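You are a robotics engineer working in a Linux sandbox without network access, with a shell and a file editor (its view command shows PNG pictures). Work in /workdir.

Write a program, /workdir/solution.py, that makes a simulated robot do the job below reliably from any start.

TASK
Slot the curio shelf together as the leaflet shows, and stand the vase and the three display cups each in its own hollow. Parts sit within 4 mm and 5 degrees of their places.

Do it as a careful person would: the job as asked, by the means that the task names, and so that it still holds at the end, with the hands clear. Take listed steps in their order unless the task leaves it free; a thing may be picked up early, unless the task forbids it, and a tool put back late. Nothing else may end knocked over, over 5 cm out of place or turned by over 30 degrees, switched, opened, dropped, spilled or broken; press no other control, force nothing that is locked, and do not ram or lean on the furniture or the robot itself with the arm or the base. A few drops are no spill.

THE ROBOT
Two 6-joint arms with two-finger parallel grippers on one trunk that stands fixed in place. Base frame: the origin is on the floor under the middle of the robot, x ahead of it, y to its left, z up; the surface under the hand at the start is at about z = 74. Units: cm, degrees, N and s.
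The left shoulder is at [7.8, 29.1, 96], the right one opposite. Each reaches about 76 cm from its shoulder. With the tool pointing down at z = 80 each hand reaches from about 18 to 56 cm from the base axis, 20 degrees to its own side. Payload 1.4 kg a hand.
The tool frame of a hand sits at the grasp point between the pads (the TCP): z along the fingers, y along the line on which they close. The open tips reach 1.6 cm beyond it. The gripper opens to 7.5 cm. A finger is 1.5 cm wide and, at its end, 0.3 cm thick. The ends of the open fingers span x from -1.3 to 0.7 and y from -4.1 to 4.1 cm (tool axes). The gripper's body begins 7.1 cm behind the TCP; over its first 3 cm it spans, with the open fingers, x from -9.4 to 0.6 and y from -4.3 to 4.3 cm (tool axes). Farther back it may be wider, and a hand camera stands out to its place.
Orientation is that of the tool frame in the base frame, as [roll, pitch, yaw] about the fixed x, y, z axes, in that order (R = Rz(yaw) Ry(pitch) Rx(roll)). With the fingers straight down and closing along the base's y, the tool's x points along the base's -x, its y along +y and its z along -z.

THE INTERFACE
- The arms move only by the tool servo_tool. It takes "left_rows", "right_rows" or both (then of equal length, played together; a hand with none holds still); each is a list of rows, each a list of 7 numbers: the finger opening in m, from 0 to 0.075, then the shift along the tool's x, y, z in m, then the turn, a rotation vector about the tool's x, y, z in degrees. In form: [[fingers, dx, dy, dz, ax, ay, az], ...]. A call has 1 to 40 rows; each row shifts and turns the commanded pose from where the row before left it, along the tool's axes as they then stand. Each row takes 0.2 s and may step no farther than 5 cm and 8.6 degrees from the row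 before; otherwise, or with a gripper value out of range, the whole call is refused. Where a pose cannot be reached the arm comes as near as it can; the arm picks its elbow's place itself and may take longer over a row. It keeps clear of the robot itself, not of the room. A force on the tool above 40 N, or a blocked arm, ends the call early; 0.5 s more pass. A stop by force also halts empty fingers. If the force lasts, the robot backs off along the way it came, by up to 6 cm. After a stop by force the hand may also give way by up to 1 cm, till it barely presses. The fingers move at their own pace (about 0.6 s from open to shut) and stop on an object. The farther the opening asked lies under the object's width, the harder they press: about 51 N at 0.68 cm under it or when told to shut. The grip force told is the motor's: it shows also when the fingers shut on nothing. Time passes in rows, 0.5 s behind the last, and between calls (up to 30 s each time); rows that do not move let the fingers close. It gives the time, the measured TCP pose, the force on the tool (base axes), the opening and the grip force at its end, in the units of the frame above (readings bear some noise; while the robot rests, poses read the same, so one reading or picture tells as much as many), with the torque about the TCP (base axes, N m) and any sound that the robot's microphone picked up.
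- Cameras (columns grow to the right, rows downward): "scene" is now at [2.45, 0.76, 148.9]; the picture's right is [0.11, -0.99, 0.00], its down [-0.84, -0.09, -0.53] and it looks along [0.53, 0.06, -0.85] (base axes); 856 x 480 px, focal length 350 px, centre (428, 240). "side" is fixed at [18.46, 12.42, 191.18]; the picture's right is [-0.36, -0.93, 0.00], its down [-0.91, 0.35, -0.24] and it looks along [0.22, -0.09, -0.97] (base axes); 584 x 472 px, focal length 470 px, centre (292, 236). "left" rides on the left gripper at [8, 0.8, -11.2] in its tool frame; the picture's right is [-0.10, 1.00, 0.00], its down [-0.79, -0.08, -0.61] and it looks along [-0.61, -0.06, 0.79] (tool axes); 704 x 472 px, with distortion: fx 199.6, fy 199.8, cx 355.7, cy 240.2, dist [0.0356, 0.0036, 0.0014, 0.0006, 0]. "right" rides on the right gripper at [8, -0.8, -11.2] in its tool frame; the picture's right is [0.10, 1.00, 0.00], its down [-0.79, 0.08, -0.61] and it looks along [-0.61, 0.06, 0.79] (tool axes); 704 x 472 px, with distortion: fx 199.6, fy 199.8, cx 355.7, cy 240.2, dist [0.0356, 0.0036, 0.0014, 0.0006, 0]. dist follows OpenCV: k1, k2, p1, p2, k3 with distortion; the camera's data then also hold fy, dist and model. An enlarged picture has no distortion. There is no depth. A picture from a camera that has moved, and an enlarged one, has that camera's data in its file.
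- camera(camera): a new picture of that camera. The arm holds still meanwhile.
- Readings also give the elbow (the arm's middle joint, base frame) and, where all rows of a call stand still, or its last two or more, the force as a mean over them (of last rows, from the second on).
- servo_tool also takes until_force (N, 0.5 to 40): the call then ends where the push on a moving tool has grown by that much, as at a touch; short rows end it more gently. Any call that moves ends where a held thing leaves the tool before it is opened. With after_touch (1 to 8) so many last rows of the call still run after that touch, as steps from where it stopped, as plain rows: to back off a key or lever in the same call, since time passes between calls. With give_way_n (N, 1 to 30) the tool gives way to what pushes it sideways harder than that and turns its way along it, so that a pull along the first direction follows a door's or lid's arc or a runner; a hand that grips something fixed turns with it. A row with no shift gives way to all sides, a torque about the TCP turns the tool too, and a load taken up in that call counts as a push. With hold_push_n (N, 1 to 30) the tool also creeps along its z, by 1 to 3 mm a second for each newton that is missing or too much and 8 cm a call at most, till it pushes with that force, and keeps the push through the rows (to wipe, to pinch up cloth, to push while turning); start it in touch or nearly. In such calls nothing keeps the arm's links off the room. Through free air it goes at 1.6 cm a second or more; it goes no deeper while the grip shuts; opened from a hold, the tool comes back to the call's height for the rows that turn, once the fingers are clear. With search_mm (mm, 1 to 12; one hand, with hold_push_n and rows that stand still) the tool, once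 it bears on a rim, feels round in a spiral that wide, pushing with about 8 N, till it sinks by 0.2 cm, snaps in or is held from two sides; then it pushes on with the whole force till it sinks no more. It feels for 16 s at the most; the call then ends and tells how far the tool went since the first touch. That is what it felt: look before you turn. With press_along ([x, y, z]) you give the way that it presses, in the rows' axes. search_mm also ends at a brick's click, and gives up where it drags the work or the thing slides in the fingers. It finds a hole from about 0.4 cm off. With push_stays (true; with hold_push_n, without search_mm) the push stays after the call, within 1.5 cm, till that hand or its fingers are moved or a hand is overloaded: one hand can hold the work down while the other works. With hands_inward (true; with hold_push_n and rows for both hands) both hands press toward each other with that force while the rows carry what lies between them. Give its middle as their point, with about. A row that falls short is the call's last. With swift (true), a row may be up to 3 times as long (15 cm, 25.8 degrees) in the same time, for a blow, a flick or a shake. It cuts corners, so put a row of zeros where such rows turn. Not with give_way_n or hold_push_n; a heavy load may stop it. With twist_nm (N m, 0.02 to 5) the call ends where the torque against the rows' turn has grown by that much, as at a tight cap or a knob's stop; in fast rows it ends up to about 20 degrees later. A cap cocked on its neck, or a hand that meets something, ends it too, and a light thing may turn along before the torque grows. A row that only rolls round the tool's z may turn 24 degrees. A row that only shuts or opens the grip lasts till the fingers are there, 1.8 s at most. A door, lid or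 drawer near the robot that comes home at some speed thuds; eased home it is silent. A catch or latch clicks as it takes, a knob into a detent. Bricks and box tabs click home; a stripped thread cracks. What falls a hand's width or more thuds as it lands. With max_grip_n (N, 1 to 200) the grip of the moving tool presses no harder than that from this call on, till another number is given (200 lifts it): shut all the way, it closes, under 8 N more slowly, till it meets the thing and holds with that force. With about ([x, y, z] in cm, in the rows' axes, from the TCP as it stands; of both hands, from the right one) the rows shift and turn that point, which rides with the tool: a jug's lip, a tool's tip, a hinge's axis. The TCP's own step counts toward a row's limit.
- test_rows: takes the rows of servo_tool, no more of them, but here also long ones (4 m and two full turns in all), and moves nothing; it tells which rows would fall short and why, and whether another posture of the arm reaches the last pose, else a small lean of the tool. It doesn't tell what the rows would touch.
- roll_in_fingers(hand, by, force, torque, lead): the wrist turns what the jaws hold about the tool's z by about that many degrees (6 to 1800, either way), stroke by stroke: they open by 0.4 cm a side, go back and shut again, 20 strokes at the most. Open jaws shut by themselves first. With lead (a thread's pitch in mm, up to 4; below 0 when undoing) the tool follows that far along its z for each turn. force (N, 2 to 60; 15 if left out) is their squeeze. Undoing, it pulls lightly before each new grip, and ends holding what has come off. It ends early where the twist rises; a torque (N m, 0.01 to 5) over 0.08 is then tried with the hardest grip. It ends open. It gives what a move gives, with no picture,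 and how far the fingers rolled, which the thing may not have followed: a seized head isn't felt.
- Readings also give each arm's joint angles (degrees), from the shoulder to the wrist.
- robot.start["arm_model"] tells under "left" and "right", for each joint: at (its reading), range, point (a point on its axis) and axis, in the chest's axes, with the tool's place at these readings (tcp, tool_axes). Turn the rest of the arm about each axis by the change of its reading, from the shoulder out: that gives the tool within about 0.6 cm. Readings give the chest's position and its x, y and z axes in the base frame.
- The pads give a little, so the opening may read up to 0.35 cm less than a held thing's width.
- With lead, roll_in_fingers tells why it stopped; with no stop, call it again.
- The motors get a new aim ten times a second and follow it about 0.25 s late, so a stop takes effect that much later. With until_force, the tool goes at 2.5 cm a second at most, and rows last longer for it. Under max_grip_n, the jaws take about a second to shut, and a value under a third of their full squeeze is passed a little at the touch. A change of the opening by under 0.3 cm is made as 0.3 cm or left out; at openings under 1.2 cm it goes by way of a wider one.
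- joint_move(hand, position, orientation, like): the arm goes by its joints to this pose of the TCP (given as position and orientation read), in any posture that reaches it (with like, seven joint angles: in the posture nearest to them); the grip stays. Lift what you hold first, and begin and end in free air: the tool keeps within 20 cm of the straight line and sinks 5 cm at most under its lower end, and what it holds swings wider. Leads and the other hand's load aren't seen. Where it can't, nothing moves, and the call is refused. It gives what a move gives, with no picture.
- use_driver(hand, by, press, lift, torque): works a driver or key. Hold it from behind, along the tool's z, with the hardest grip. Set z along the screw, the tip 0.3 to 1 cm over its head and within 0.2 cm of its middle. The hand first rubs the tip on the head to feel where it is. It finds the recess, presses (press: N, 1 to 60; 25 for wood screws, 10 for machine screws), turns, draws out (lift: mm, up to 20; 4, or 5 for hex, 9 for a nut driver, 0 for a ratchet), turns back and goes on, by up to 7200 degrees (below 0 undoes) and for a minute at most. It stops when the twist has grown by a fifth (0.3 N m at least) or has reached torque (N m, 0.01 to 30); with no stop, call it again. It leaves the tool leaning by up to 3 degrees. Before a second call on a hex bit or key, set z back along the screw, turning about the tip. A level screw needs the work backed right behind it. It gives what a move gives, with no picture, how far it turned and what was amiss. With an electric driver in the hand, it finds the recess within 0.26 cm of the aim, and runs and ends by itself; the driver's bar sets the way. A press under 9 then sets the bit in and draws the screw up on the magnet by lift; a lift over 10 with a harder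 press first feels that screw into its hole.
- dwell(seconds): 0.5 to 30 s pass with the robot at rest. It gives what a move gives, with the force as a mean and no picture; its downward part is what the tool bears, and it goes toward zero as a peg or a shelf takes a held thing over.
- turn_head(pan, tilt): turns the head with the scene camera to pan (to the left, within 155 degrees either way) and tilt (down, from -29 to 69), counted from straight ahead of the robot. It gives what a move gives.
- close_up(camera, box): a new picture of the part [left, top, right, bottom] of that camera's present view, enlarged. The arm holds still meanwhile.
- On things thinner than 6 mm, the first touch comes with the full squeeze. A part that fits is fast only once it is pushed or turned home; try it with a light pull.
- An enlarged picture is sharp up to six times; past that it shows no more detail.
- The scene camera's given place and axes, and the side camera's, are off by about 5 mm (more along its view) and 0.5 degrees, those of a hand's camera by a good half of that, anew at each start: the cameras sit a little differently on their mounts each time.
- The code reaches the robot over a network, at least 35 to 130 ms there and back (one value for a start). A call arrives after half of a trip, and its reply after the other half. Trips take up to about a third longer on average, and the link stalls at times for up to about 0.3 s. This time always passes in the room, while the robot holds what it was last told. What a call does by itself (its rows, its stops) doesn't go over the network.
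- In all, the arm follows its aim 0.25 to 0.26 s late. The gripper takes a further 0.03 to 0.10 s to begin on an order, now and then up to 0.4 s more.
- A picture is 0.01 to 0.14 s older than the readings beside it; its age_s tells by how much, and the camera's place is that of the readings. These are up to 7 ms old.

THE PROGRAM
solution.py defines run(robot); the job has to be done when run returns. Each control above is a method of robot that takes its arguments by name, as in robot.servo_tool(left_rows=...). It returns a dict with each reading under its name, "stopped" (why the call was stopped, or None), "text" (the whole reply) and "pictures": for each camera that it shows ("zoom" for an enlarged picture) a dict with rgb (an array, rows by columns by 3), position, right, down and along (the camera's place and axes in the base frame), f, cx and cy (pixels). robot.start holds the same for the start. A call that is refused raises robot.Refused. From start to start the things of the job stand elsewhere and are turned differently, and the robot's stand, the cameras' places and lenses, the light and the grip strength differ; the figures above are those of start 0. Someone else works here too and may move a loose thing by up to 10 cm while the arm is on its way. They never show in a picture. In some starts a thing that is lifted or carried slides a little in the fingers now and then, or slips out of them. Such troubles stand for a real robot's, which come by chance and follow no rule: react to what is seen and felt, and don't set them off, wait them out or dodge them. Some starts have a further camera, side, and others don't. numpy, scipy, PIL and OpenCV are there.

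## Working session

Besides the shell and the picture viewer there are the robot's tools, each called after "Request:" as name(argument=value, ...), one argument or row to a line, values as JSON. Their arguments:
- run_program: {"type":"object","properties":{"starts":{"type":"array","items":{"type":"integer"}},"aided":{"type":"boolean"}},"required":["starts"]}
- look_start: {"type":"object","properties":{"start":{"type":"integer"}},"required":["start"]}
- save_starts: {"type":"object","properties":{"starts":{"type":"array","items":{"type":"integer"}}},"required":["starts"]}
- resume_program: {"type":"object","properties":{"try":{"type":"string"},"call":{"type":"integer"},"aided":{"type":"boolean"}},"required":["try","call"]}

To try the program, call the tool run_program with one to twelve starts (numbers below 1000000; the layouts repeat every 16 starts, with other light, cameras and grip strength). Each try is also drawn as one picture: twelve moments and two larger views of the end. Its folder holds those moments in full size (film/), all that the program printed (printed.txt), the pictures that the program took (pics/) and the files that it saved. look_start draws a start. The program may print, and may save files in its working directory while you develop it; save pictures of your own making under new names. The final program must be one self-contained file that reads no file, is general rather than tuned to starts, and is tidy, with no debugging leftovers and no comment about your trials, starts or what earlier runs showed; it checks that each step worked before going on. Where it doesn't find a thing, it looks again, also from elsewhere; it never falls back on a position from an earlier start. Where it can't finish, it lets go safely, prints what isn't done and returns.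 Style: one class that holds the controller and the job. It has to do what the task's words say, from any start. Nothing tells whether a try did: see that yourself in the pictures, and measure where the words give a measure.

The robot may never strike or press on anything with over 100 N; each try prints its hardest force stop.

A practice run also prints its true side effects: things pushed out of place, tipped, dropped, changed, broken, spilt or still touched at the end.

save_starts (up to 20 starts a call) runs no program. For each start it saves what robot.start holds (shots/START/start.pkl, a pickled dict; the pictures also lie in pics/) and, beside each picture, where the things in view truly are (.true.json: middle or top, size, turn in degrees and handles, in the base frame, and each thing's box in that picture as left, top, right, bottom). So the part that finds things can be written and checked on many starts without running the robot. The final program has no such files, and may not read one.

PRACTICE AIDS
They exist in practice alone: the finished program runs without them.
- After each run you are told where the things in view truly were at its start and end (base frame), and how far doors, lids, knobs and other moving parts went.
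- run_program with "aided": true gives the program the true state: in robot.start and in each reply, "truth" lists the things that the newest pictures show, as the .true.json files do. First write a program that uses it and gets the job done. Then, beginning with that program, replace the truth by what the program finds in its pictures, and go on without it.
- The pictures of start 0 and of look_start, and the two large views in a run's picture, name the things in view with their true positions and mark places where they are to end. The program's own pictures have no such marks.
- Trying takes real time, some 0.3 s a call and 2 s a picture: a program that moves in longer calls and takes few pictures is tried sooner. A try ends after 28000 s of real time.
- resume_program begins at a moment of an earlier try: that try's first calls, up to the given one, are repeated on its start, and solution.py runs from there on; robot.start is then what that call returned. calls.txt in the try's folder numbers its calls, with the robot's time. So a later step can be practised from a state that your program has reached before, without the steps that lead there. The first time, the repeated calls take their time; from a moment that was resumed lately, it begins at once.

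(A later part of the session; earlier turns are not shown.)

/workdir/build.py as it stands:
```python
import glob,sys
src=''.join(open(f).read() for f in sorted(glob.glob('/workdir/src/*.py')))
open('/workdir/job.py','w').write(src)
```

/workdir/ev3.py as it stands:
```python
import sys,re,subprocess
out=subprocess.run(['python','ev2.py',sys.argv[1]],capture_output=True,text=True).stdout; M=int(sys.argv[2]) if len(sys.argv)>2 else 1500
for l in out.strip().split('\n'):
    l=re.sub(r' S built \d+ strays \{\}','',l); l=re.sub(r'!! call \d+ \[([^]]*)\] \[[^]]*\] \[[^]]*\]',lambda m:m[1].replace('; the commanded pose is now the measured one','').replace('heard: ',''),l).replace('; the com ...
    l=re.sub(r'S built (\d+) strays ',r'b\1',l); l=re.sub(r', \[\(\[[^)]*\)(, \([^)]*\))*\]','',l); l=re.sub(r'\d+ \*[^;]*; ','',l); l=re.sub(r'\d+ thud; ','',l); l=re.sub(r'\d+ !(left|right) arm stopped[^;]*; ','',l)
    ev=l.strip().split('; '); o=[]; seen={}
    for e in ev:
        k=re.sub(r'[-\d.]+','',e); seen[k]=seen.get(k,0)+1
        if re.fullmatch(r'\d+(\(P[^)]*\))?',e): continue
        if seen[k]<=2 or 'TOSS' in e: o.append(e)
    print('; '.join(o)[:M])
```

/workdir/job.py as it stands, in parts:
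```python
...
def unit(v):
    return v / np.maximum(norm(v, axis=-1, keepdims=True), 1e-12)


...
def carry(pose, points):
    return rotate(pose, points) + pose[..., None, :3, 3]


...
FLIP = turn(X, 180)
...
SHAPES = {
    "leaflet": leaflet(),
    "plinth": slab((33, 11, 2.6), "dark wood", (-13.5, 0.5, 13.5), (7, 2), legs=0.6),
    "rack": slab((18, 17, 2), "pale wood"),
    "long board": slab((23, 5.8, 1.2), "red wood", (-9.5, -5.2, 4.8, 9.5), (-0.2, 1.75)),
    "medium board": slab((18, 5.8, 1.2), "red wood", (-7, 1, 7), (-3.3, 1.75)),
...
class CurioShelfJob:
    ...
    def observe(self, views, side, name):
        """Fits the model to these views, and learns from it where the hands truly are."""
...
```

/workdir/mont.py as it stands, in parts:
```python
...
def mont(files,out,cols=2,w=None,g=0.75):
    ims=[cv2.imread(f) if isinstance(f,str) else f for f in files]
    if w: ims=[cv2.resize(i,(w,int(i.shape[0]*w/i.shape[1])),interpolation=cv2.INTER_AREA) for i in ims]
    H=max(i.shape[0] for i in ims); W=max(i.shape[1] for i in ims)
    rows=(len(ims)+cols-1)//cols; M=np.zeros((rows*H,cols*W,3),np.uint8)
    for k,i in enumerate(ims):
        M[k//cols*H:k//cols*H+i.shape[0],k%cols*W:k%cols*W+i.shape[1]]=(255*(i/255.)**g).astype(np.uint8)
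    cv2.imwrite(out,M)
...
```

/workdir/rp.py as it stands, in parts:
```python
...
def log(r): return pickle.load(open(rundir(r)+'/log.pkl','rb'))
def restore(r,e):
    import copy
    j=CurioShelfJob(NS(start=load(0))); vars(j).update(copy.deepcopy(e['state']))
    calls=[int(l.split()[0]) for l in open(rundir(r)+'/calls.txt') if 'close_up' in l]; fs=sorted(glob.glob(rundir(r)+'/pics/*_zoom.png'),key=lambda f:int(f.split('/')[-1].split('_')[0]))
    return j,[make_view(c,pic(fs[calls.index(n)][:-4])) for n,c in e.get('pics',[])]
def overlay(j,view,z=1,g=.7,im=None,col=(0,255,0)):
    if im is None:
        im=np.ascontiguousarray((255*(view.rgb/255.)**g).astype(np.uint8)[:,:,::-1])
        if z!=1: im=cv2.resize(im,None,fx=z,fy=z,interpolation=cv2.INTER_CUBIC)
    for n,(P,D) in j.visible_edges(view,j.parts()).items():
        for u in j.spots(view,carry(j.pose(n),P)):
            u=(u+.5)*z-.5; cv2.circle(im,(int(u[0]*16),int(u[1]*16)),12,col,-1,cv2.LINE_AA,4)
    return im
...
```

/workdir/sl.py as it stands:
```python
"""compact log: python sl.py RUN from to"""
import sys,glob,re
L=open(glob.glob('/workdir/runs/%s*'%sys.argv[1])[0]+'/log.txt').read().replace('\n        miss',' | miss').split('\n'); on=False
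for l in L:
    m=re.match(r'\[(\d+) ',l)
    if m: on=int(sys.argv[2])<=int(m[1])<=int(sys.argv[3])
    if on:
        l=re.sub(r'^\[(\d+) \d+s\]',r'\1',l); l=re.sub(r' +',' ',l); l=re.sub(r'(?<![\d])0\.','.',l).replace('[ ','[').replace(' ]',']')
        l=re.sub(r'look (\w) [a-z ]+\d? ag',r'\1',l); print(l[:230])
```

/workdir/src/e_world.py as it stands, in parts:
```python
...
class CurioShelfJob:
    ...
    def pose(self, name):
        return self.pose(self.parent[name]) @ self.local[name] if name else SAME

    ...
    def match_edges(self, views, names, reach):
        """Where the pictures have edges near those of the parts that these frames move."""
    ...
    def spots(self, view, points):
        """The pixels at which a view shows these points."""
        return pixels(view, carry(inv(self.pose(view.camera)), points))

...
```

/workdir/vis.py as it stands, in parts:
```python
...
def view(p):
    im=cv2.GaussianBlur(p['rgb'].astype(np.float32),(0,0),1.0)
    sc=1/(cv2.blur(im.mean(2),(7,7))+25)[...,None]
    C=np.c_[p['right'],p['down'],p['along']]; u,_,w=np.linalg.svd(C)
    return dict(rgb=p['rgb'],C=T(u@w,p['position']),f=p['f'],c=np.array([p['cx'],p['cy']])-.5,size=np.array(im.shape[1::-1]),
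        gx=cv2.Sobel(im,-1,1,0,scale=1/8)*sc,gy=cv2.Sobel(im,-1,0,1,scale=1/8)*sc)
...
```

Request:
run_program(
  starts=[173,174,175,176,177,178,179,180,181,183,188,196],
  aided=true,
)

```text
start 173: the program ran to its end; ended at 1420 s after 658 calls; force stops 0; side effects: none; picture: runs/038_start173/film.png
truly, at the start (base frame, cm): shelf plinth middle [59.8, 11.2, 75.3], turned -91.0 degrees; short upright middle [42.1, -12.1, 79.0], turned -84.0 degrees; short upright middle [42.7, -18.1, 79.0], turned -84.0 degrees; short upright middle [43.4, -24.0, 79.0], turned -84.0 degrees; short upright middle [51.6, -11.1, 79.0], turned -84.0 degrees; short upright middle [52.3, -17.1, 79.0], turned -84.0 degrees; tall upright middle [52.9, -23.0, 82.6], turned -84.0 degrees; medium shelf board middle [35.8, 25.6, 74.6], turned -94.0 degrees; display cup middle [49.8, 28.2, 75.5], turned -87.0 degrees; long shelf board middle [47.1, 11.4, 74.6], turned -94.0 degrees; display cup middle [63.9, 47.4, 75.5], turned 11.0 degrees; short shelf board middle [37.3, 6.6, 74.6], turned -100.0 degrees; display cup middle [62.9, 36.6, 75.5], turned -169.0 degrees; bud vase middle [48.1, 48.1, 78.8], turned -41.0 degrees; notched bearer middle [51.5, -47.2, 75.0], turned 0.0 degrees; notched bearer middle [51.5, -51.5, 75.0], turned 0.0 degrees
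truly, at the end (base frame, cm): shelf plinth middle [59.8, 11.2, 75.3], turned -91.0 degrees; short upright middle [60.0, 24.8, 79.6], turned -91.0 degrees; short upright middle [59.8, 16.7, 86.8], turned -91.0 degrees; short upright middle [59.7, 12.4, 94.0], turned -91.0 degrees; short upright middle [59.8, 10.7, 79.6], turned -91.0 degrees; short upright middle [59.6, 2.4, 94.0], turned -90.0 degrees; tall upright middle [59.6, -2.3, 83.2], turned -91.0 degrees; medium shelf board middle [59.9, 17.7, 83.2], turned -91.0 degrees; display cup middle [59.9, 21.0, 85.0], turned -72.0 degrees; long shelf board middle [59.7, 7.2, 90.4], turned -91.0 degrees; display cup middle [59.8, 7.4, 92.2], turned -36.0 degrees; short shelf board middle [59.7, 7.4, 97.6], turned -90.0 degrees; display cup middle [59.7, 7.3, 99.4], turned 161.0 degrees; bud vase middle [59.7, 4.4, 81.0], turned 170.0 degrees
        miss 0.03 above [0.02 0.02] lean 0.4  at [-0.03 -0.02]
[652 1410s]   placed real 2089s robot 1536s
[658 1419s] SURVEY 1s missing [] built 13 strays {} off {}
[658 1419s] END real 2098s

start 174: the program ran to its end; ended at 1441 s after 699 calls; force stops 0; side effects: none; picture: runs/038_start174/film.png
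truly, at the start (base frame, cm): shelf plinth middle [50.2, 11.7, 75.3], turned 104.0 degrees; short upright middle [47.8, -10.8, 79.0], turned -96.0 degrees; short upright middle [47.2, -16.8, 79.0], turned -96.0 degrees; short upright middle [46.6, -22.7, 79.0], turned -96.0 degrees; short upright middle [57.3, -11.7, 79.0], turned -96.0 degrees; short upright middle [56.7, -17.7, 79.0], turned -96.0 degrees; tall upright middle [56.2, -23.7, 82.6], turned -96.0 degrees; medium shelf board middle [26.0, 24.9, 74.6], turned -89.0 degrees; display cup middle [25.9, 54.2, 75.5], turned -167.0 degrees; long shelf board middle [48.5, 38.5, 74.6], turned -162.0 degrees; display cup middle [40.3, 50.7, 75.5], turned 106.0 degrees; short shelf board middle [32.7, -1.0, 74.6], turned 57.0 degrees; display cup middle [56.3, 52.3, 75.5], turned 93.0 degrees; bud vase middle [31.0, 40.8, 78.8], turned 22.0 degrees; drip pan middle [41.5, -36.5, 75.1], turned 0.0 degrees; notched bearer middle [41.5, -47.2, 75.0], turned 0.0 degrees
truly, at the end (base frame, cm): shelf plinth middle [50.2, 11.7, 75.3], turned 104.0 degrees; short upright middle [53.4, -1.5, 79.6], turned -76.0 degrees; short upright middle [51.6, 6.4, 86.8], turned -76.0 degrees; short upright middle [48.1, 20.2, 94.0], turned -75.0 degrees; short upright middle [50.1, 12.1, 79.6], turned -76.0 degrees; short upright middle [50.6, 10.5, 94.0], turned -75.0 degrees; tall upright middle [47.0, 24.8, 83.2], turned -76.0 degrees; medium shelf board middle [51.8, 5.4, 83.2], turned 104.0 degrees; display cup middle [52.6, 2.1, 85.0], turned 83.0 degrees; long shelf board middle [49.3, 15.6, 90.4], turned 104.0 degrees; display cup middle [49.3, 15.4, 92.2], turned 4.0 degrees; short shelf board middle [49.3, 15.3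, 97.6], turned -75.0 degrees; display cup middle [49.3, 15.4, 99.4], turned 32.0 degrees; bud vase middle [48.6, 18.4, 81.0], turned -14.0 degrees
        miss 0.04 above [0.03 0.03] lean 0.1  at [-0.03  0.02]
[693 1431s]   placed real 2157s robot 1625s
[699 1440s] SURVEY 1s missing [] built 13 strays {} off {}
[699 1440s] END real 2166s

start 175: the program ran to its end; ended at 1171 s after 554 calls; force stops 0; side effects: none; picture: runs/038_start175/film.png
truly, at the start (base frame, cm): shelf plinth middle [51.5, 7.6, 75.3], turned -79.0 degrees; short upright middle [43.7, -14.4, 79.0], turned -91.0 degrees; short upright middle [43.5, -20.4, 79.0], turned -91.0 degrees; short upright middle [43.4, -26.4, 79.0], turned -91.0 degrees; short upright middle [53.3, -14.6, 79.0], turned -91.0 degrees; short upright middle [53.1, -20.6, 79.0], turned -91.0 degrees; tall upright middle [53.0, -26.6, 82.6], turned -91.0 degrees; medium shelf board middle [33.4, 31.8, 74.6], turned 177.0 degrees; display cup middle [57.5, 30.3, 75.5], turned 22.0 degrees; long shelf board middle [36.5, 2.8, 74.6], turned -86.0 degrees; display cup middle [40.9, 46.3, 75.5], turned -6.0 degrees; short shelf board middle [28.2, -15.7, 74.6], turned 89.0 degrees; display cup middle [28.3, 43.0, 75.5], turned -160.0 degrees; bud vase middle [54.9, 40.4, 78.8], turned 80.0 degrees; drip pan middle [41.5, -41.5, 75.1], turned 0.0 degrees; notched bearer middle [41.5, -52.2, 75.0], turned 0.0 degrees
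truly, at the end (base frame, cm): shelf plinth middle [51.5, 7.6, 75.3], turned -79.0 degrees; short upright middle [48.8, 20.9, 79.6], turned -79.0 degrees; short upright middle [50.4, 13.1, 86.8], turned -79.0 degrees; short upright middle [53.2, -1.0, 94.0], turned -79.0 degrees; short upright middle [51.6, 7.2, 79.6], turned -79.0 degrees; short upright middle [51.3, 8.9, 94.0], turned -79.0 degrees; tall upright middle [54.1, -5.6, 83.2], turned -79.0 degrees; medium shelf board middle [50.2, 14.1, 83.2], turned -79.0 degrees; display cup middle [49.6, 17.2, 85.0], turned 29.0 degrees; long shelf board middle [52.3, 3.8, 90.4], turned -79.0 degrees; display cup middle [52.2, 3.9, 92.2], turned -99.0 degrees; short shelf board middle [52.3, 3.9, 97.6], turned 101.0 degrees; display cup middle [52.3, 3.8, 99.4], turned 80.0 degrees; bud vase middle [52.9, 0.7, 81.0], turned 16.0 degrees
        miss 0.09 above [0.01 0.01] lean 0.2  at [-0.02 -0.09]
[548 1160s]   placed real 1732s robot 1259s
[554 1170s] SURVEY 1s missing [] built 13 strays {} off {}
[554 1170s] END real 1743s

start 176: the program ran to its end; ended at 1287 s after 592 calls; force stops 0; side effects: none; picture: runs/038_start176/film.png
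truly, at the start (base frame, cm): shelf plinth middle [55.1, 16.6, 75.3], turned -93.0 degrees; short upright middle [44.3, -11.9, 79.0], turned -84.0 degrees; short upright middle [44.9, -17.8, 79.0], turned -84.0 degrees; short upright middle [45.5, -23.8, 79.0], turned -84.0 degrees; short upright middle [53.9, -10.9, 79.0], turned -84.0 degrees; short upright middle [54.5, -16.9, 79.0], turned -84.0 degrees; tall upright middle [55.1, -22.8, 82.6], turned -84.0 degrees; medium shelf board middle [31.5, 29.3, 74.6], turned -85.0 degrees; display cup middle [50.7, 42.1, 75.5], turned 132.0 degrees; long shelf board middle [41.9, 14.9, 74.6], turned -97.0 degrees; display cup middle [66.2, 53.4, 75.5], turned 97.0 degrees; short shelf board middle [32.9, -7.0, 74.6], turned -66.0 degrees; display cup middle [40.0, 46.5, 75.5], turned 42.0 degrees; bud vase middle [64.1, 42.1, 78.8], turned 5.0 degrees; notched bearer middle [46.5, -47.2, 75.0], turned 0.0 degrees; drip pan middle [46.5, -36.5, 75.1], turned 0.0 degrees
truly, at the end (base frame, cm): shelf plinth middle [55.1, 16.6, 75.3], turned -93.0 degrees; short upright middle [55.7, 30.0, 79.6], turned -93.0 degrees; short upright middle [55.3, 22.0, 86.8], turned -93.0 degrees; short upright middle [55.1, 17.7, 94.0], turned -93.0 degrees; short upright middle [55.0, 16.0, 79.6], turned -93.0 degrees; short upright middle [54.6, 7.7, 94.0], turned -93.0 degrees; tall upright middle [54.4, 3.1, 83.2], turned -92.0 degrees; medium shelf board middle [55.3, 23.0, 83.2], turned -93.0 degrees; display cup middle [55.4, 26.3, 85.0], turned 121.0 degrees; long shelf board middle [54.9, 12.5, 90.4], turned -93.0 degrees; display cup middle [54.9, 12.6, 92.2], turned 38.0 degrees; short shelf board middle [54.9, 12.7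, 97.6], turned 87.0 degrees; display cup middle [54.9, 12.7, 99.4], turned -58.0 degrees; bud vase middle [54.7, 9.6, 81.0], turned -33.0 degrees
        miss 0.05 above [0.02 0.02] lean 0.2  at [-0.03 -0.04]
[586 1277s]   placed real 1991s robot 1498s
[592 1286s] SURVEY 1s missing [] built 13 strays {} off {}
[592 1286s] END real 2001s

start 177: the program ran to its end; ended at 1406 s after 650 calls; force stops 0; side effects: none; picture: runs/038_start177/film.png
truly, at the start (base frame, cm): shelf plinth middle [56.6, 3.7, 75.3], turned -99.0 degrees; short upright middle [35.7, -18.7, 79.0], turned -91.0 degrees; short upright middle [35.6, -24.7, 79.0], turned -91.0 degrees; short upright middle [35.6, -30.7, 79.0], turned -91.0 degrees; short upright middle [45.3, -18.8, 79.0], turned -91.0 degrees; short upright middle [45.2, -24.8, 79.0], turned -91.0 degrees; tall upright middle [45.2, -30.8, 82.6], turned -91.0 degrees; medium shelf board middle [31.1, 14.6, 74.6], turned -93.0 degrees; display cup middle [31.3, 37.8, 75.5], turned 71.0 degrees; long shelf board middle [40.7, 6.9, 74.6], turned -92.0 degrees; display cup middle [41.1, 35.1, 75.5], turned 78.0 degrees; short shelf board middle [32.5, -6.6, 74.6], turned -89.0 degrees; display cup middle [59.4, 34.4, 75.5], turned -121.0 degrees; bud vase middle [49.6, 30.0, 78.8], turned 106.0 degrees; slotted block middle [40.4, -24.8, 75.0], turned -91.0 degrees; drip pan middle [46.5, -46.5, 75.1], turned 0.0 degrees
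truly, at the end (base frame, cm): shelf plinth middle [56.6, 3.7, 75.3], turned -99.0 degrees; short upright middle [55.1, -5.0, 94.0], turned -99.0 degrees; short upright middle [56.7, 4.9, 94.0], turned -99.0 degrees; short upright middle [57.4, 9.1, 86.8], turned -99.0 degrees; short upright middle [58.7, 17.0, 79.6], turned -99.0 degrees; short upright middle [56.4, 3.2, 79.6], turned -99.0 degrees; tall upright middle [54.4, -9.6, 83.2], turned -99.0 degrees; medium shelf board middle [57.5, 10.1, 83.2], turned -99.0 degrees; display cup middle [58.2, 13.3, 85.0], turned -36.0 degrees; long shelf board middle [55.9, -0.3, 90.4], turned -99.0 degrees; display cup middle [55.9, -0.2, 92.2], turned -6.0 degrees; short shelf board middle [55.9, -0.1, 97.6], turned 81.0 degrees; display cup middle [55.9, -0.1, 99.4], turned -158.0 degrees; bud vase middle [55.5, -3.2, 81.0], turned 111.0 degrees
        miss 0.05 above [0. 0.] lean 0.3  at [-0.02  0.04]
[644 1396s]   placed real 2180s robot 1662s
[650 1405s] SURVEY 1s missing [] built 13 strays {} off {}
[650 1405s] END real 2188s

start 178: the program ran to its end; ended at 1148 s after 569 calls; force stops 0; side effects: none; picture: runs/038_start178/film.png
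truly, at the start (base frame, cm): shelf plinth middle [56.1, 6.8, 75.3], turned -81.0 degrees; short upright middle [41.9, -15.8, 79.0], turned -91.0 degrees; short upright middle [41.8, -21.8, 79.0], turned -91.0 degrees; short upright middle [41.6, -27.8, 79.0], turned -91.0 degrees; short upright middle [51.5, -16.0, 79.0], turned -91.0 degrees; short upright middle [51.4, -22.0, 79.0], turned -91.0 degrees; tall upright middle [51.2, -28.0, 82.6], turned -91.0 degrees; medium shelf board middle [29.2, 16.7, 74.6], turned -89.0 degrees; display cup middle [36.3, 38.1, 75.5], turned -69.0 degrees; long shelf board middle [41.6, 12.4, 74.6], turned -85.0 degrees; display cup middle [69.0, 32.7, 75.5], turned 167.0 degrees; short shelf board middle [31.2, -10.5, 74.6], turned -102.0 degrees; display cup middle [65.3, 43.3, 75.5], turned -31.0 degrees; bud vase middle [46.7, 33.2, 78.8], turned 48.0 degrees; slotted block middle [46.6, -21.9, 75.0], turned -91.0 degrees; drip pan middle [46.5, -41.5, 75.1], turned 0.0 degrees
truly, at the end (base frame, cm): shelf plinth middle [56.1, 6.8, 75.3], turned -81.0 degrees; short upright middle [54.1, 20.2, 79.6], turned -81.0 degrees; short upright middle [55.2, 12.3, 86.8], turned -82.0 degrees; short upright middle [57.3, -1.8, 94.0], turned -82.0 degrees; short upright middle [56.1, 6.4, 79.6], turned -81.0 degrees; short upright middle [55.9, 8.1, 94.0], turned -82.0 degrees; tall upright middle [58.1, -6.5, 83.2], turned -81.0 degrees; medium shelf board middle [55.1, 13.3, 83.2], turned -81.0 degrees; display cup middle [54.6, 16.5, 85.0], turned -167.0 degrees; long shelf board middle [56.6, 2.9, 90.4], turned -81.0 degrees; display cup middle [56.7, 3.1, 92.2], turned 144.0 degrees; short shelf board middle [56.6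, 3.1, 97.6], turned -82.0 degrees; display cup middle [56.5, 3.2, 99.4], turned -76.0 degrees; bud vase middle [57.2, -0.1, 81.0], turned -35.0 degrees
        miss 0.09 above [-0. -0.] lean 0.2  at [-0.09  0.  ]
[563 1138s]   placed real 1792s robot 1335s
[569 1147s] SURVEY 1s missing [] built 13 strays {} off {}
[569 1147s] END real 1802s

start 179: the program ran to its end; ended at 1180 s after 565 calls; force stops 0; side effects: none; picture: runs/038_start179/film.png
truly, at the start (base frame, cm): shelf plinth middle [52.2, 2.6, 75.3], turned -88.0 degrees; short upright middle [41.3, -19.8, 79.0], turned -100.0 degrees; short upright middle [40.3, -25.7, 79.0], turned -100.0 degrees; short upright middle [39.3, -31.6, 79.0], turned -100.0 degrees; short upright middle [50.8, -21.4, 79.0], turned -100.0 degrees; short upright middle [49.8, -27.3, 79.0], turned -100.0 degrees; tall upright middle [48.8, -33.2, 82.6], turned -100.0 degrees; medium shelf board middle [25.7, 19.0, 74.6], turned -98.0 degrees; display cup middle [53.7, 26.5, 75.5], turned -76.0 degrees; long shelf board middle [36.3, 5.8, 74.6], turned -100.0 degrees; display cup middle [50.9, 42.6, 75.5], turned 112.0 degrees; short shelf board middle [24.9, -7.8, 74.6], turned -96.0 degrees; display cup middle [30.4, 34.4, 75.5], turned 47.0 degrees; bud vase middle [70.8, 38.8, 78.8], turned 83.0 degrees; drip pan middle [41.5, -46.5, 75.1], turned 0.0 degrees; notched bearer middle [41.5, -57.2, 75.0], turned 0.0 degrees
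truly, at the end (base frame, cm): shelf plinth middle [52.2, 2.6, 75.3], turned -88.0 degrees; short upright middle [51.7, 16.1, 79.6], turned -88.0 degrees; short upright middle [52.1, 3.8, 94.0], turned -87.0 degrees; short upright middle [52.5, -6.2, 94.0], turned -88.0 degrees; short upright middle [52.2, 2.1, 79.6], turned -88.0 degrees; short upright middle [52.0, 8.1, 86.8], turned -88.0 degrees; tall upright middle [52.7, -10.9, 83.2], turned -88.0 degrees; medium shelf board middle [51.9, 9.0, 83.2], turned -88.0 degrees; display cup middle [51.7, 12.4, 85.0], turned -101.0 degrees; long shelf board middle [52.3, -1.4, 90.4], turned -88.0 degrees; display cup middle [52.4, -1.3, 92.2], turned 8.0 degrees; short shelf board middle [52.3, -1.2, 97.6], turned -87.0 degrees; display cup middle [52.2, -1.1, 99.4], turned 5.0 degrees; bud vase middle [52.5, -4.4, 81.0], turned 35.0 degrees
        miss 0.09 above [0. 0.] lean 0.3  at [-0.08  0.05]
[559 1170s]   placed real 1793s robot 1332s
[565 1179s] SURVEY 1s missing [] built 13 strays {} off {}
[565 1179s] END real 1803s

start 180: the program ran to its end; ended at 1359 s after 628 calls; force stops 0; side effects: none; picture: runs/038_start180/film.png
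truly, at the start (base frame, cm): shelf plinth middle [60.1, 18.4, 75.3], turned 92.0 degrees; short upright middle [43.8, -10.4, 79.0], turned -83.0 degrees; short upright middle [44.5, -16.4, 79.0], turned -83.0 degrees; short upright middle [45.1, -22.3, 79.0], turned -83.0 degrees; short upright middle [53.3, -9.3, 79.0], turned -83.0 degrees; short upright middle [54.0, -15.3, 79.0], turned -83.0 degrees; tall upright middle [54.7, -21.3, 82.6], turned -83.0 degrees; medium shelf board middle [38.5, 28.9, 74.6], turned -91.0 degrees; display cup middle [35.3, 46.6, 75.5], turned 167.0 degrees; long shelf board middle [48.0, 20.8, 74.6], turned -97.0 degrees; display cup middle [53.2, 51.9, 75.5], turned 99.0 degrees; short shelf board middle [42.3, 1.6, 74.6], turned 166.0 degrees; display cup middle [51.5, 43.9, 75.5], turned 75.0 degrees; bud vase middle [81.2, 45.4, 78.8], turned 18.0 degrees; notched bearer middle [51.5, -47.2, 75.0], turned 0.0 degrees; drip pan middle [51.5, -36.5, 75.1], turned 0.0 degrees
truly, at the end (base frame, cm): shelf plinth middle [60.1, 18.4, 75.3], turned 92.0 degrees; short upright middle [60.7, 4.9, 79.6], turned -88.0 degrees; short upright middle [60.4, 12.9, 86.8], turned -87.0 degrees; short upright middle [60.2, 17.2, 94.0], turned -87.0 degrees; short upright middle [60.1, 18.9, 79.6], turned -88.0 degrees; short upright middle [59.8, 27.2, 94.0], turned -88.0 degrees; tall upright middle [59.5, 31.9, 83.2], turned -88.0 degrees; medium shelf board middle [60.5, 11.9, 83.2], turned 93.0 degrees; display cup middle [60.7, 8.7, 85.0], turned 57.0 degrees; long shelf board middle [60.0, 22.4, 90.4], turned 93.0 degrees; display cup middle [60.0, 22.3, 92.2], turned 51.0 degrees; short shelf board middle [60.0, 22.2, 97.6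], turned -88.0 degrees; display cup middle [60.0, 22.2, 99.4], turned 26.0 degrees; bud vase middle [59.9, 25.4, 81.0], turned 32.0 degrees
        miss 0.03 above [0.02 0.02] lean 0.2  at [-0.03  0.01]
[622 1349s]   placed real 1988s robot 1496s
[628 1358s] SURVEY 1s missing [] built 13 strays {} off {}
[628 1358s] END real 1997s

start 181: the program ran to its end; ended at 1240 s after 584 calls; force stops 0; side effects: none; picture: runs/038_start181/film.png
truly, at the start (base frame, cm): shelf plinth middle [56.0, 5.5, 75.3], turned -72.0 degrees; short upright middle [44.0, -17.4, 79.0], turned -107.0 degrees; short upright middle [42.3, -23.2, 79.0], turned -107.0 degrees; short upright middle [40.5, -28.9, 79.0], turned -107.0 degrees; short upright middle [53.2, -20.2, 79.0], turned -107.0 degrees; short upright middle [51.5, -25.9, 79.0], turned -107.0 degrees; tall upright middle [49.7, -31.7, 82.6], turned -107.0 degrees; medium shelf board middle [37.0, 27.0, 74.6], turned 106.0 degrees; display cup middle [63.6, 29.2, 75.5], turned -159.0 degrees; long shelf board middle [40.9, 3.5, 74.6], turned -89.0 degrees; display cup middle [49.0, 29.9, 75.5], turned 29.0 degrees; short shelf board middle [32.1, -2.3, 74.6], turned -91.0 degrees; display cup middle [55.6, 41.0, 75.5], turned -172.0 degrees; bud vase middle [33.5, 41.7, 78.8], turned 50.0 degrees; drip pan middle [46.5, -46.5, 75.1], turned 0.0 degrees; notched bearer middle [46.5, -57.2, 75.0], turned 0.0 degrees
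truly, at the end (base frame, cm): shelf plinth middle [56.0, 5.5, 75.3], turned -72.0 degrees; short upright middle [51.7, 18.3, 79.6], turned -71.0 degrees; short upright middle [54.2, 10.7, 86.8], turned -72.0 degrees; short upright middle [58.8, -2.8, 94.0], turned -72.0 degrees; short upright middle [56.2, 5.0, 79.6], turned -71.0 degrees; short upright middle [55.6, 6.6, 94.0], turned -71.0 degrees; tall upright middle [60.3, -7.3, 83.2], turned -72.0 degrees; medium shelf board middle [53.9, 11.7, 83.2], turned -72.0 degrees; display cup middle [53.0, 14.8, 85.0], turned -150.0 degrees; long shelf board middle [57.2, 1.7, 90.4], turned -72.0 degrees; display cup middle [57.3, 1.9, 92.2], turned -45.0 degrees; short shelf board middle [57.2, 1.9, 97.6], turned -71.0 degrees; display cup middle [57.1, 1.9, 99.4], turned 139.0 degrees; bud vase middle [58.3, -1.2, 81.0], turned -45.0 degrees
        miss 0.05 above [0.01 0.01] lean 0.3  at [-0.04 -0.03]
[578 1230s]   placed real 1910s robot 1382s
[584 1240s] SURVEY 1s missing [] built 13 strays {} off {}
[584 1240s] END real 1920s

start 183: the program ran to its end; ended at 1126 s after 539 calls; force stops 0; side effects: none; picture: runs/038_start183/film.png
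truly, at the start (base frame, cm): shelf plinth middle [56.7, -2.1, 75.3], turned -77.0 degrees; short upright middle [43.5, -26.5, 79.0], turned -98.0 degrees; short upright middle [42.7, -32.4, 79.0], turned -98.0 degrees; short upright middle [41.9, -38.3, 79.0], turned -98.0 degrees; short upright middle [53.0, -27.7, 79.0], turned -98.0 degrees; short upright middle [52.2, -33.7, 79.0], turned -98.0 degrees; tall upright middle [51.4, -39.6, 82.6], turned -98.0 degrees; medium shelf board middle [30.8, 9.2, 74.6], turned -93.0 degrees; display cup middle [38.8, 23.6, 75.5], turned -150.0 degrees; long shelf board middle [40.0, 3.7, 74.6], turned -87.0 degrees; display cup middle [32.8, 33.2, 75.5], turned -109.0 degrees; short shelf board middle [29.0, -13.8, 74.6], turned 91.0 degrees; display cup middle [61.1, 27.8, 75.5], turned 41.0 degrees; bud vase middle [48.0, 24.6, 78.8], turned 24.0 degrees; slotted block middle [47.5, -33.0, 75.0], turned -98.0 degrees; drip pan middle [46.5, -51.5, 75.1], turned 0.0 degrees
truly, at the end (base frame, cm): shelf plinth middle [56.7, -2.1, 75.3], turned -77.0 degrees; short upright middle [53.6, 11.0, 79.6], turned -77.0 degrees; short upright middle [56.3, -0.9, 94.0], turned -77.0 degrees; short upright middle [58.6, -10.7, 94.0], turned -76.0 degrees; short upright middle [56.8, -2.6, 79.6], turned -77.0 degrees; short upright middle [55.3, 3.2, 86.8], turned -77.0 degrees; tall upright middle [59.8, -15.3, 83.2], turned -76.0 degrees; medium shelf board middle [55.1, 4.2, 83.2], turned -77.0 degrees; display cup middle [54.4, 7.3, 85.0], turned 148.0 degrees; long shelf board middle [57.5, -6.0, 90.4], turned -76.0 degrees; display cup middle [57.6, -5.8, 92.2], turned 157.0 degrees; short shelf board middle [57.4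, -5.8, 97.6], turned 103.0 degrees; display cup middle [57.3, -5.7, 99.4], turned -35.0 degrees; bud vase middle [58.5, -8.9, 81.0], turned -49.0 degrees
        miss 0.07 above [0.03 0.03] lean 0.2  at [-0.07  0.01]
[533 1115s]   placed real 1764s robot 1264s
[539 1125s] SURVEY 1s missing [] built 13 strays {} off {}
[539 1125s] END real 1774s

start 188: the program ran to its end; ended at 1310 s after 603 calls; force stops 0; side effects: none; picture: runs/038_start188/film.png
truly, at the start (base frame, cm): shelf plinth middle [49.4, 7.3, 75.3], turned 93.0 degrees; short upright middle [39.8, -17.5, 79.0], turned -74.0 degrees; short upright middle [41.4, -23.3, 79.0], turned -74.0 degrees; short upright middle [43.1, -29.0, 79.0], turned -74.0 degrees; short upright middle [49.1, -14.9, 79.0], turned -74.0 degrees; short upright middle [50.7, -20.7, 79.0], turned -74.0 degrees; tall upright middle [52.3, -26.5, 82.6], turned -74.0 degrees; medium shelf board middle [22.3, 10.0, 74.6], turned -106.0 degrees; display cup middle [42.0, 29.8, 75.5], turned -32.0 degrees; long shelf board middle [36.0, 3.5, 74.6], turned -91.0 degrees; display cup middle [29.8, 41.4, 75.5], turned -80.0 degrees; short shelf board middle [20.1, -9.2, 74.6], turned -103.0 degrees; display cup middle [48.2, 44.0, 75.5], turned -143.0 degrees; bud vase middle [51.3, 34.1, 78.8], turned 152.0 degrees; drip pan middle [36.5, -46.5, 75.1], turned 0.0 degrees; notched bearer middle [36.5, -57.2, 75.0], turned 0.0 degrees
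truly, at the end (base frame, cm): shelf plinth middle [49.4, 7.3, 75.3], turned 93.0 degrees; short upright middle [49.0, 16.1, 94.0], turned -87.0 degrees; short upright middle [49.8, 1.8, 86.8], turned -87.0 degrees; short upright middle [49.4, 7.8, 79.6], turned -87.0 degrees; short upright middle [50.2, -6.2, 79.6], turned -87.0 degrees; short upright middle [49.6, 6.1, 94.0], turned -87.0 degrees; tall upright middle [48.7, 20.8, 83.2], turned -87.0 degrees; medium shelf board middle [49.8, 0.8, 83.2], turned 93.0 degrees; display cup middle [50.1, -2.6, 85.0], turned -23.0 degrees; long shelf board middle [49.3, 11.3, 90.4], turned 93.0 degrees; display cup middle [49.4, 11.1, 92.2], turned 171.0 degrees; short shelf board middle [49.3, 11.1, 97.6], turned -87.0 degrees; display cup middle [49.2, 11.0, 99.4], turned 128.0 degrees; bud vase middle [49.2, 14.3, 81.0], turned 123.0 degrees
        miss 0.21 above [0.04 0.04] lean 0.4  at [-0.16 -0.14]
[597 1298s]   placed real 1917s robot 1424s
[603 1310s] SURVEY 1s missing [] built 13 strays {} off {}
[603 1310s] END real 1926s

start 196: the program ran to its end; ended at 1327 s after 611 calls; force stops 0; side effects: none; picture: runs/038_start196/film.png
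truly, at the start (base frame, cm): shelf plinth middle [60.1, 18.4, 75.3], turned 92.0 degrees; short upright middle [43.8, -10.4, 79.0], turned -83.0 degrees; short upright middle [44.5, -16.4, 79.0], turned -83.0 degrees; short upright middle [45.1, -22.3, 79.0], turned -83.0 degrees; short upright middle [53.3, -9.3, 79.0], turned -83.0 degrees; short upright middle [54.0, -15.3, 79.0], turned -83.0 degrees; tall upright middle [54.7, -21.3, 82.6], turned -83.0 degrees; medium shelf board middle [38.5, 28.9, 74.6], turned -91.0 degrees; display cup middle [35.3, 46.6, 75.5], turned 167.0 degrees; long shelf board middle [48.0, 20.8, 74.6], turned -97.0 degrees; display cup middle [53.2, 51.9, 75.5], turned 99.0 degrees; short shelf board middle [42.3, 1.6, 74.6], turned 166.0 degrees; display cup middle [51.5, 43.9, 75.5], turned 75.0 degrees; bud vase middle [81.2, 45.4, 78.8], turned 18.0 degrees; notched bearer middle [51.5, -47.2, 75.0], turned 0.0 degrees; drip pan middle [51.5, -36.5, 75.1], turned 0.0 degrees
truly, at the end (base frame, cm): shelf plinth middle [60.1, 18.4, 75.3], turned 92.0 degrees; short upright middle [60.7, 4.9, 79.6], turned -87.0 degrees; short upright middle [60.3, 12.9, 86.8], turned -88.0 degrees; short upright middle [60.0, 17.2, 94.0], turned -88.0 degrees; short upright middle [60.1, 18.9, 79.6], turned -88.0 degrees; short upright middle [59.7, 27.2, 94.0], turned -88.0 degrees; tall upright middle [59.5, 31.9, 83.2], turned -88.0 degrees; medium shelf board middle [60.3, 11.9, 83.2], turned 92.0 degrees; display cup middle [60.5, 8.6, 85.0], turned 60.0 degrees; long shelf board middle [59.8, 22.4, 90.4], turned 92.0 degrees; display cup middle [59.9, 22.2, 92.2], turned 89.0 degrees; short shelf board middle [59.9, 22.2, 97.6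], turned -88.0 degrees; display cup middle [59.8, 22.2, 99.4], turned 26.0 degrees; bud vase middle [60.0, 25.5, 81.0], turned 10.0 degrees
        miss 0.07 above [0. 0.] lean 0.2  at [-0.07  0.02]
[605 1317s]   placed real 1963s robot 1471s
[611 1326s] SURVEY 1s missing [] built 13 strays {} off {}
[611 1326s] END real 1973s
```

```bash
cd /workdir; cp -r src src_v12; cp job.py solution_v3.py; python ev3.py 038 900
```

```text
== 173 8; 128(TL medium board) *medium shelf board at [42.1 32.1 74.6] -89.0 was [35.8 25.6 74.6]; 130 !medium board isnt where it was.; 237(PL vase) stopped in row 2 (left hand): the held thing left the tool; 245 b5{vase: ([56.1, 42.7, 76.6], 0.01)}; 307(TL u3) *uat [42.9 -18.7 79 ] -83.0 was [42.7 -18.1 79 ]; 564(TL short board) PLACE left short board on None
== 174 8; 127(PR tall upR) NOT IN; 203(TR medium board) PLACE right medium board on None; 398(PL long board) TURNED OVER long board [left camera, scene, right camera] [1 -1 -1.] up -1.00; 398 !long board is the other way round.; 407 off {long board: [0.0, 0.9, -0.0]}; 407 PLACE left long board on None; 420 TURNED OVER long board [left camera, scene] [1 -1 -1.] up 1.00; 420 !long board is the other way round.; 437(TL long board) *long shelf board at [26.3 17.1 74.6] 89.0 was [26.1 17.5 75.1]; 443(PL long board) TURNED OVER long board [left camera, scene] [1 -1 -1.] up -1.00; 449 off {long board: [1.0, -0.5, 0.1]}; 451(HANDOVER long board) TURNED OVER long board [left camera] [1 -1 -1.] up 0.62; 496(TL yellow cup) *display cup at [40.9 50.6 75.5] 104.0 was [40.3 50.7 75.5]
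== 175 8; 321(PL long board) press 6 in
== 176 8; 561(TL red cup) *display cup at [41.1 46.3 75.5] 36.0 was [40 46.5 75.5]
== 177 8; 390(TL yellow cup) *display cup at [41.8 34.7 75.5] 73.0 was [41.1 35.1 75.5]
== 178 8
== 179 8
== 180 8; 243(TL vase) !left hand doesnt get to the vase.
== 181 8
== 183 8
== 188 8; 128(TL medium board) PLACE left medium board on None; 487 DRAW right short board
== 196 8; 214(TL blue cup) *display cup at [36 46.5 75.5] 165.0 was [35.3 46.6 75.5]; 381(TL yellow cup) *display cup at [60.2 46.4 75.5] 97.0 was [53.2 51.9 75.5]; 383 !yellow cup isnt where it was.
```

```bash
cd /workdir; python sl.py 038_start174 370 460 | cut -c1-200; grep -n "turn_over" -B1 -A8 devjob.py | head -40
```

```text
371 r .79/.80 hand [.01 -.01 -.05] .1° part [.04 -.01 -.01] .2° err [.03 -.05 .] yaw 1.8 | miss .05 above [-.01 -.01] lean .0 at [-.01 .05]
371 placed real 1197s robot 855s
377 SURVEY 3s missing [] built 7 strays {} off {}
377 TAKE left long board w 5.8 at [1. -. 1.31] q [-8. 33. 122. -11. 97. 6.]
379 l .88/.72 hand [-.35 -.32 .21] .6° part [.01 -.07 .] .1°
381 l .88/.75 hand [-.37 -.38 .11] .3° part [-.07 .07 -.] .1°
383 l .84/.77 hand [-.04 .01 -.06] .1° part [.03 . -.] .0°
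385 l .86/.78 hand [-.01 .04 -.04] .1° part [-.02 .03 -.] .1°
386 width 5.72 55.3
388 l .84/.75 hand [.04 -.01 -.05] .2° part [-.08 .06 .05] .1°
388 PLACE left long board on plinth
392 l .51/.73 hand [-.3 .47 -.59] .6° part [-. -.02 -.01] .3° err [-.37 .38 -.61] yaw -.1 | miss .90 above [3.12 2.86] lean 1.0 at [-.51 .74]
392 watch right
394 r .86/.76 hand [-.17 .09 -.13] 1.1° part [-.06 .23 -.79] .7°
398 TURNED OVER long board ['left camera', 'scene', 'right camera'] [1. -1. -1.] up -1.00
Setback: the long board is the other way round.
407 SURVEY 2s missing [] built 7 strays {} off {'long board': [.0, .9, -.0]}
407 PLACE left long board on None
410 l .82/.86 hand [.32 .75 -.04] .9° part [.02 -.47 .65] .5° err [-.18 .02 .06] yaw .3 | miss .96 above [1.96 1.75] lean 1.1 at [.82 .33]
413 l .84/.86 hand [-.07 -.01 -.08] .2° part [-. -.01 -.01] .1° err [-.15 .01 .06] yaw -.3 | miss .09 above [.57 .55] lean .2 at [-.06 -.04]
416 l .86/.85 hand [-.02 .01 .02] .1° part [-. -.01 -.] .5° err [-.11 .07 .04] yaw -.3 | miss .17 above [.02 .06] lean .2 at [-.11 -.11]
420 TURNED OVER long board ['left camera', 'scene'] [1. -1. -1.] up 1.00
Setback: the long board is the other way round.
427 SURVEY 3s missing [] built 7 strays {} off {}
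427 TAKE left long board w 5.8 at [4.59 . 1.43] q [-6. 23. 151. 8. 65. 81.]
429 l .92/.92 hand [.46 -.26 .69] .4° part [.04 -. .] .1°
431 l .89/.90 hand [.33 -.32 .56] .4° part [.02 -.02 -.] .1°
433 l .91/.92 hand [.05 -.01 .02] .1° part [.01 . -.] .0°
435 l .90/.92 hand [-.14 . -.03] .4° part [.03 -.01 -.] .0°
437 l .93/.94 hand [.01 .02 .03] .1° part [. .01 .] .0°
 ** call 438 long shelf board at [26.3 17.1 74.6] 89.0 nearest known [26.1 17.5 75.1]
438 width 5.75 55.0
440 l .86/.88 hand [.04 -.04 .06] .2° part [.37 .09 .19] .2°
440 PLACE left long board on plinth
443 TURNED OVER long board ['left camera', 'scene'] [1. -1. -1.] up -1.00
Setback: the long board is the other way round.
449 SURVEY 1s missing [] built 7 strays {} off {'long board': [1.0, -.5, .1]}
449 HANDOVER long board [31.4 12.34 92.32] cost 5.1
451 TURNED OVER long board ['left camera'] [1. -1. -1.] up .62
Setback: the long board is the other way round.
457 SURVEY 1s missing [] built 7 strays {} off {'long board': [.3, .3, .7]}
457 PLACE left long board on plinth
460 l .80/.83 hand [.34 -.39 .66] .1° part [-.04 -.11 .02] .5° err [.06 -.09 -.06] yaw -.1 | miss 1.13 above [4.64 4.43] lean 1.4 at [.95 .26]
460 watch right
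```

```bash
cd /workdir; cat > t54.py <<'E'
from rp import *
class J(CurioShelfJob):
    def turn_over(s,view,name):
        pose,(x,radius)=s.local[name],SHAPES[name].hollow
        rise=unit(carry(inv(s.pose(name)),s.pose(view.camera)[:3,3]))[0,2]
        s.local[name]=pose if rise>0 else pose@FLIP
        W=[w.max() for _,part,points,*_,weights in s.match_edges([view],[name],2) for p,w in zip(points,weights) if part==name and np.isclose(norm(p[:2]-[x,0]),radius)]
        im=overlay(s,view,g=1); raw=np.ascontiguousarray(view.rgb[:,:,::-1]); c=s.spots(view,carry(s.pose(name),np.array([[x,0,.6]])))[0].astype(int); sl=np.s_[max(c[1]-110,0):c[1]+110,max(c[0]-140,0):c[0]+140]; ims.extend([im[sl],raw[sl]])
        s.local[name]=pose; print('   ',view.camera,'rise %.2f'%rise,len(W),'met %.2f'%np.mean(np.array(W)>.15) if W else '')
        super().turn_over(view,name)
ims=[]; r=sys.argv[1]
for e in log(r):
    if 'pics' in e and str(e['n']) in sys.argv[2:]:
        j,views=restore(r,e); j.__class__=J; print(e['n'])
        try: j.observe(views,*e['args'])
        except RuntimeError as x: print('  ',x)
mont([i for i in ims if i.size],'/workdir/v/a.png',cols=6,g=1)
E
python t54.py 038_start174 394 398 420 443 451
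```

```text
394
    right camera rise 0.18 8 met 0.62
398
    left camera rise 0.35 26 met 0.08
    scene rise -0.76 0 
    right camera rise -0.25 11 met 0.73
   the long board is the other way round
420
    left camera rise -0.51 30 met 0.90
    scene rise 0.93 53 met 1.00
   the long board is the other way round
443
    left camera rise 0.98 43 met 0.98
    scene rise 0.75 44 met 0.16
   the long board is the other way round
451
    left camera rise -0.98 41 met 1.00
   the long board is the other way round
```

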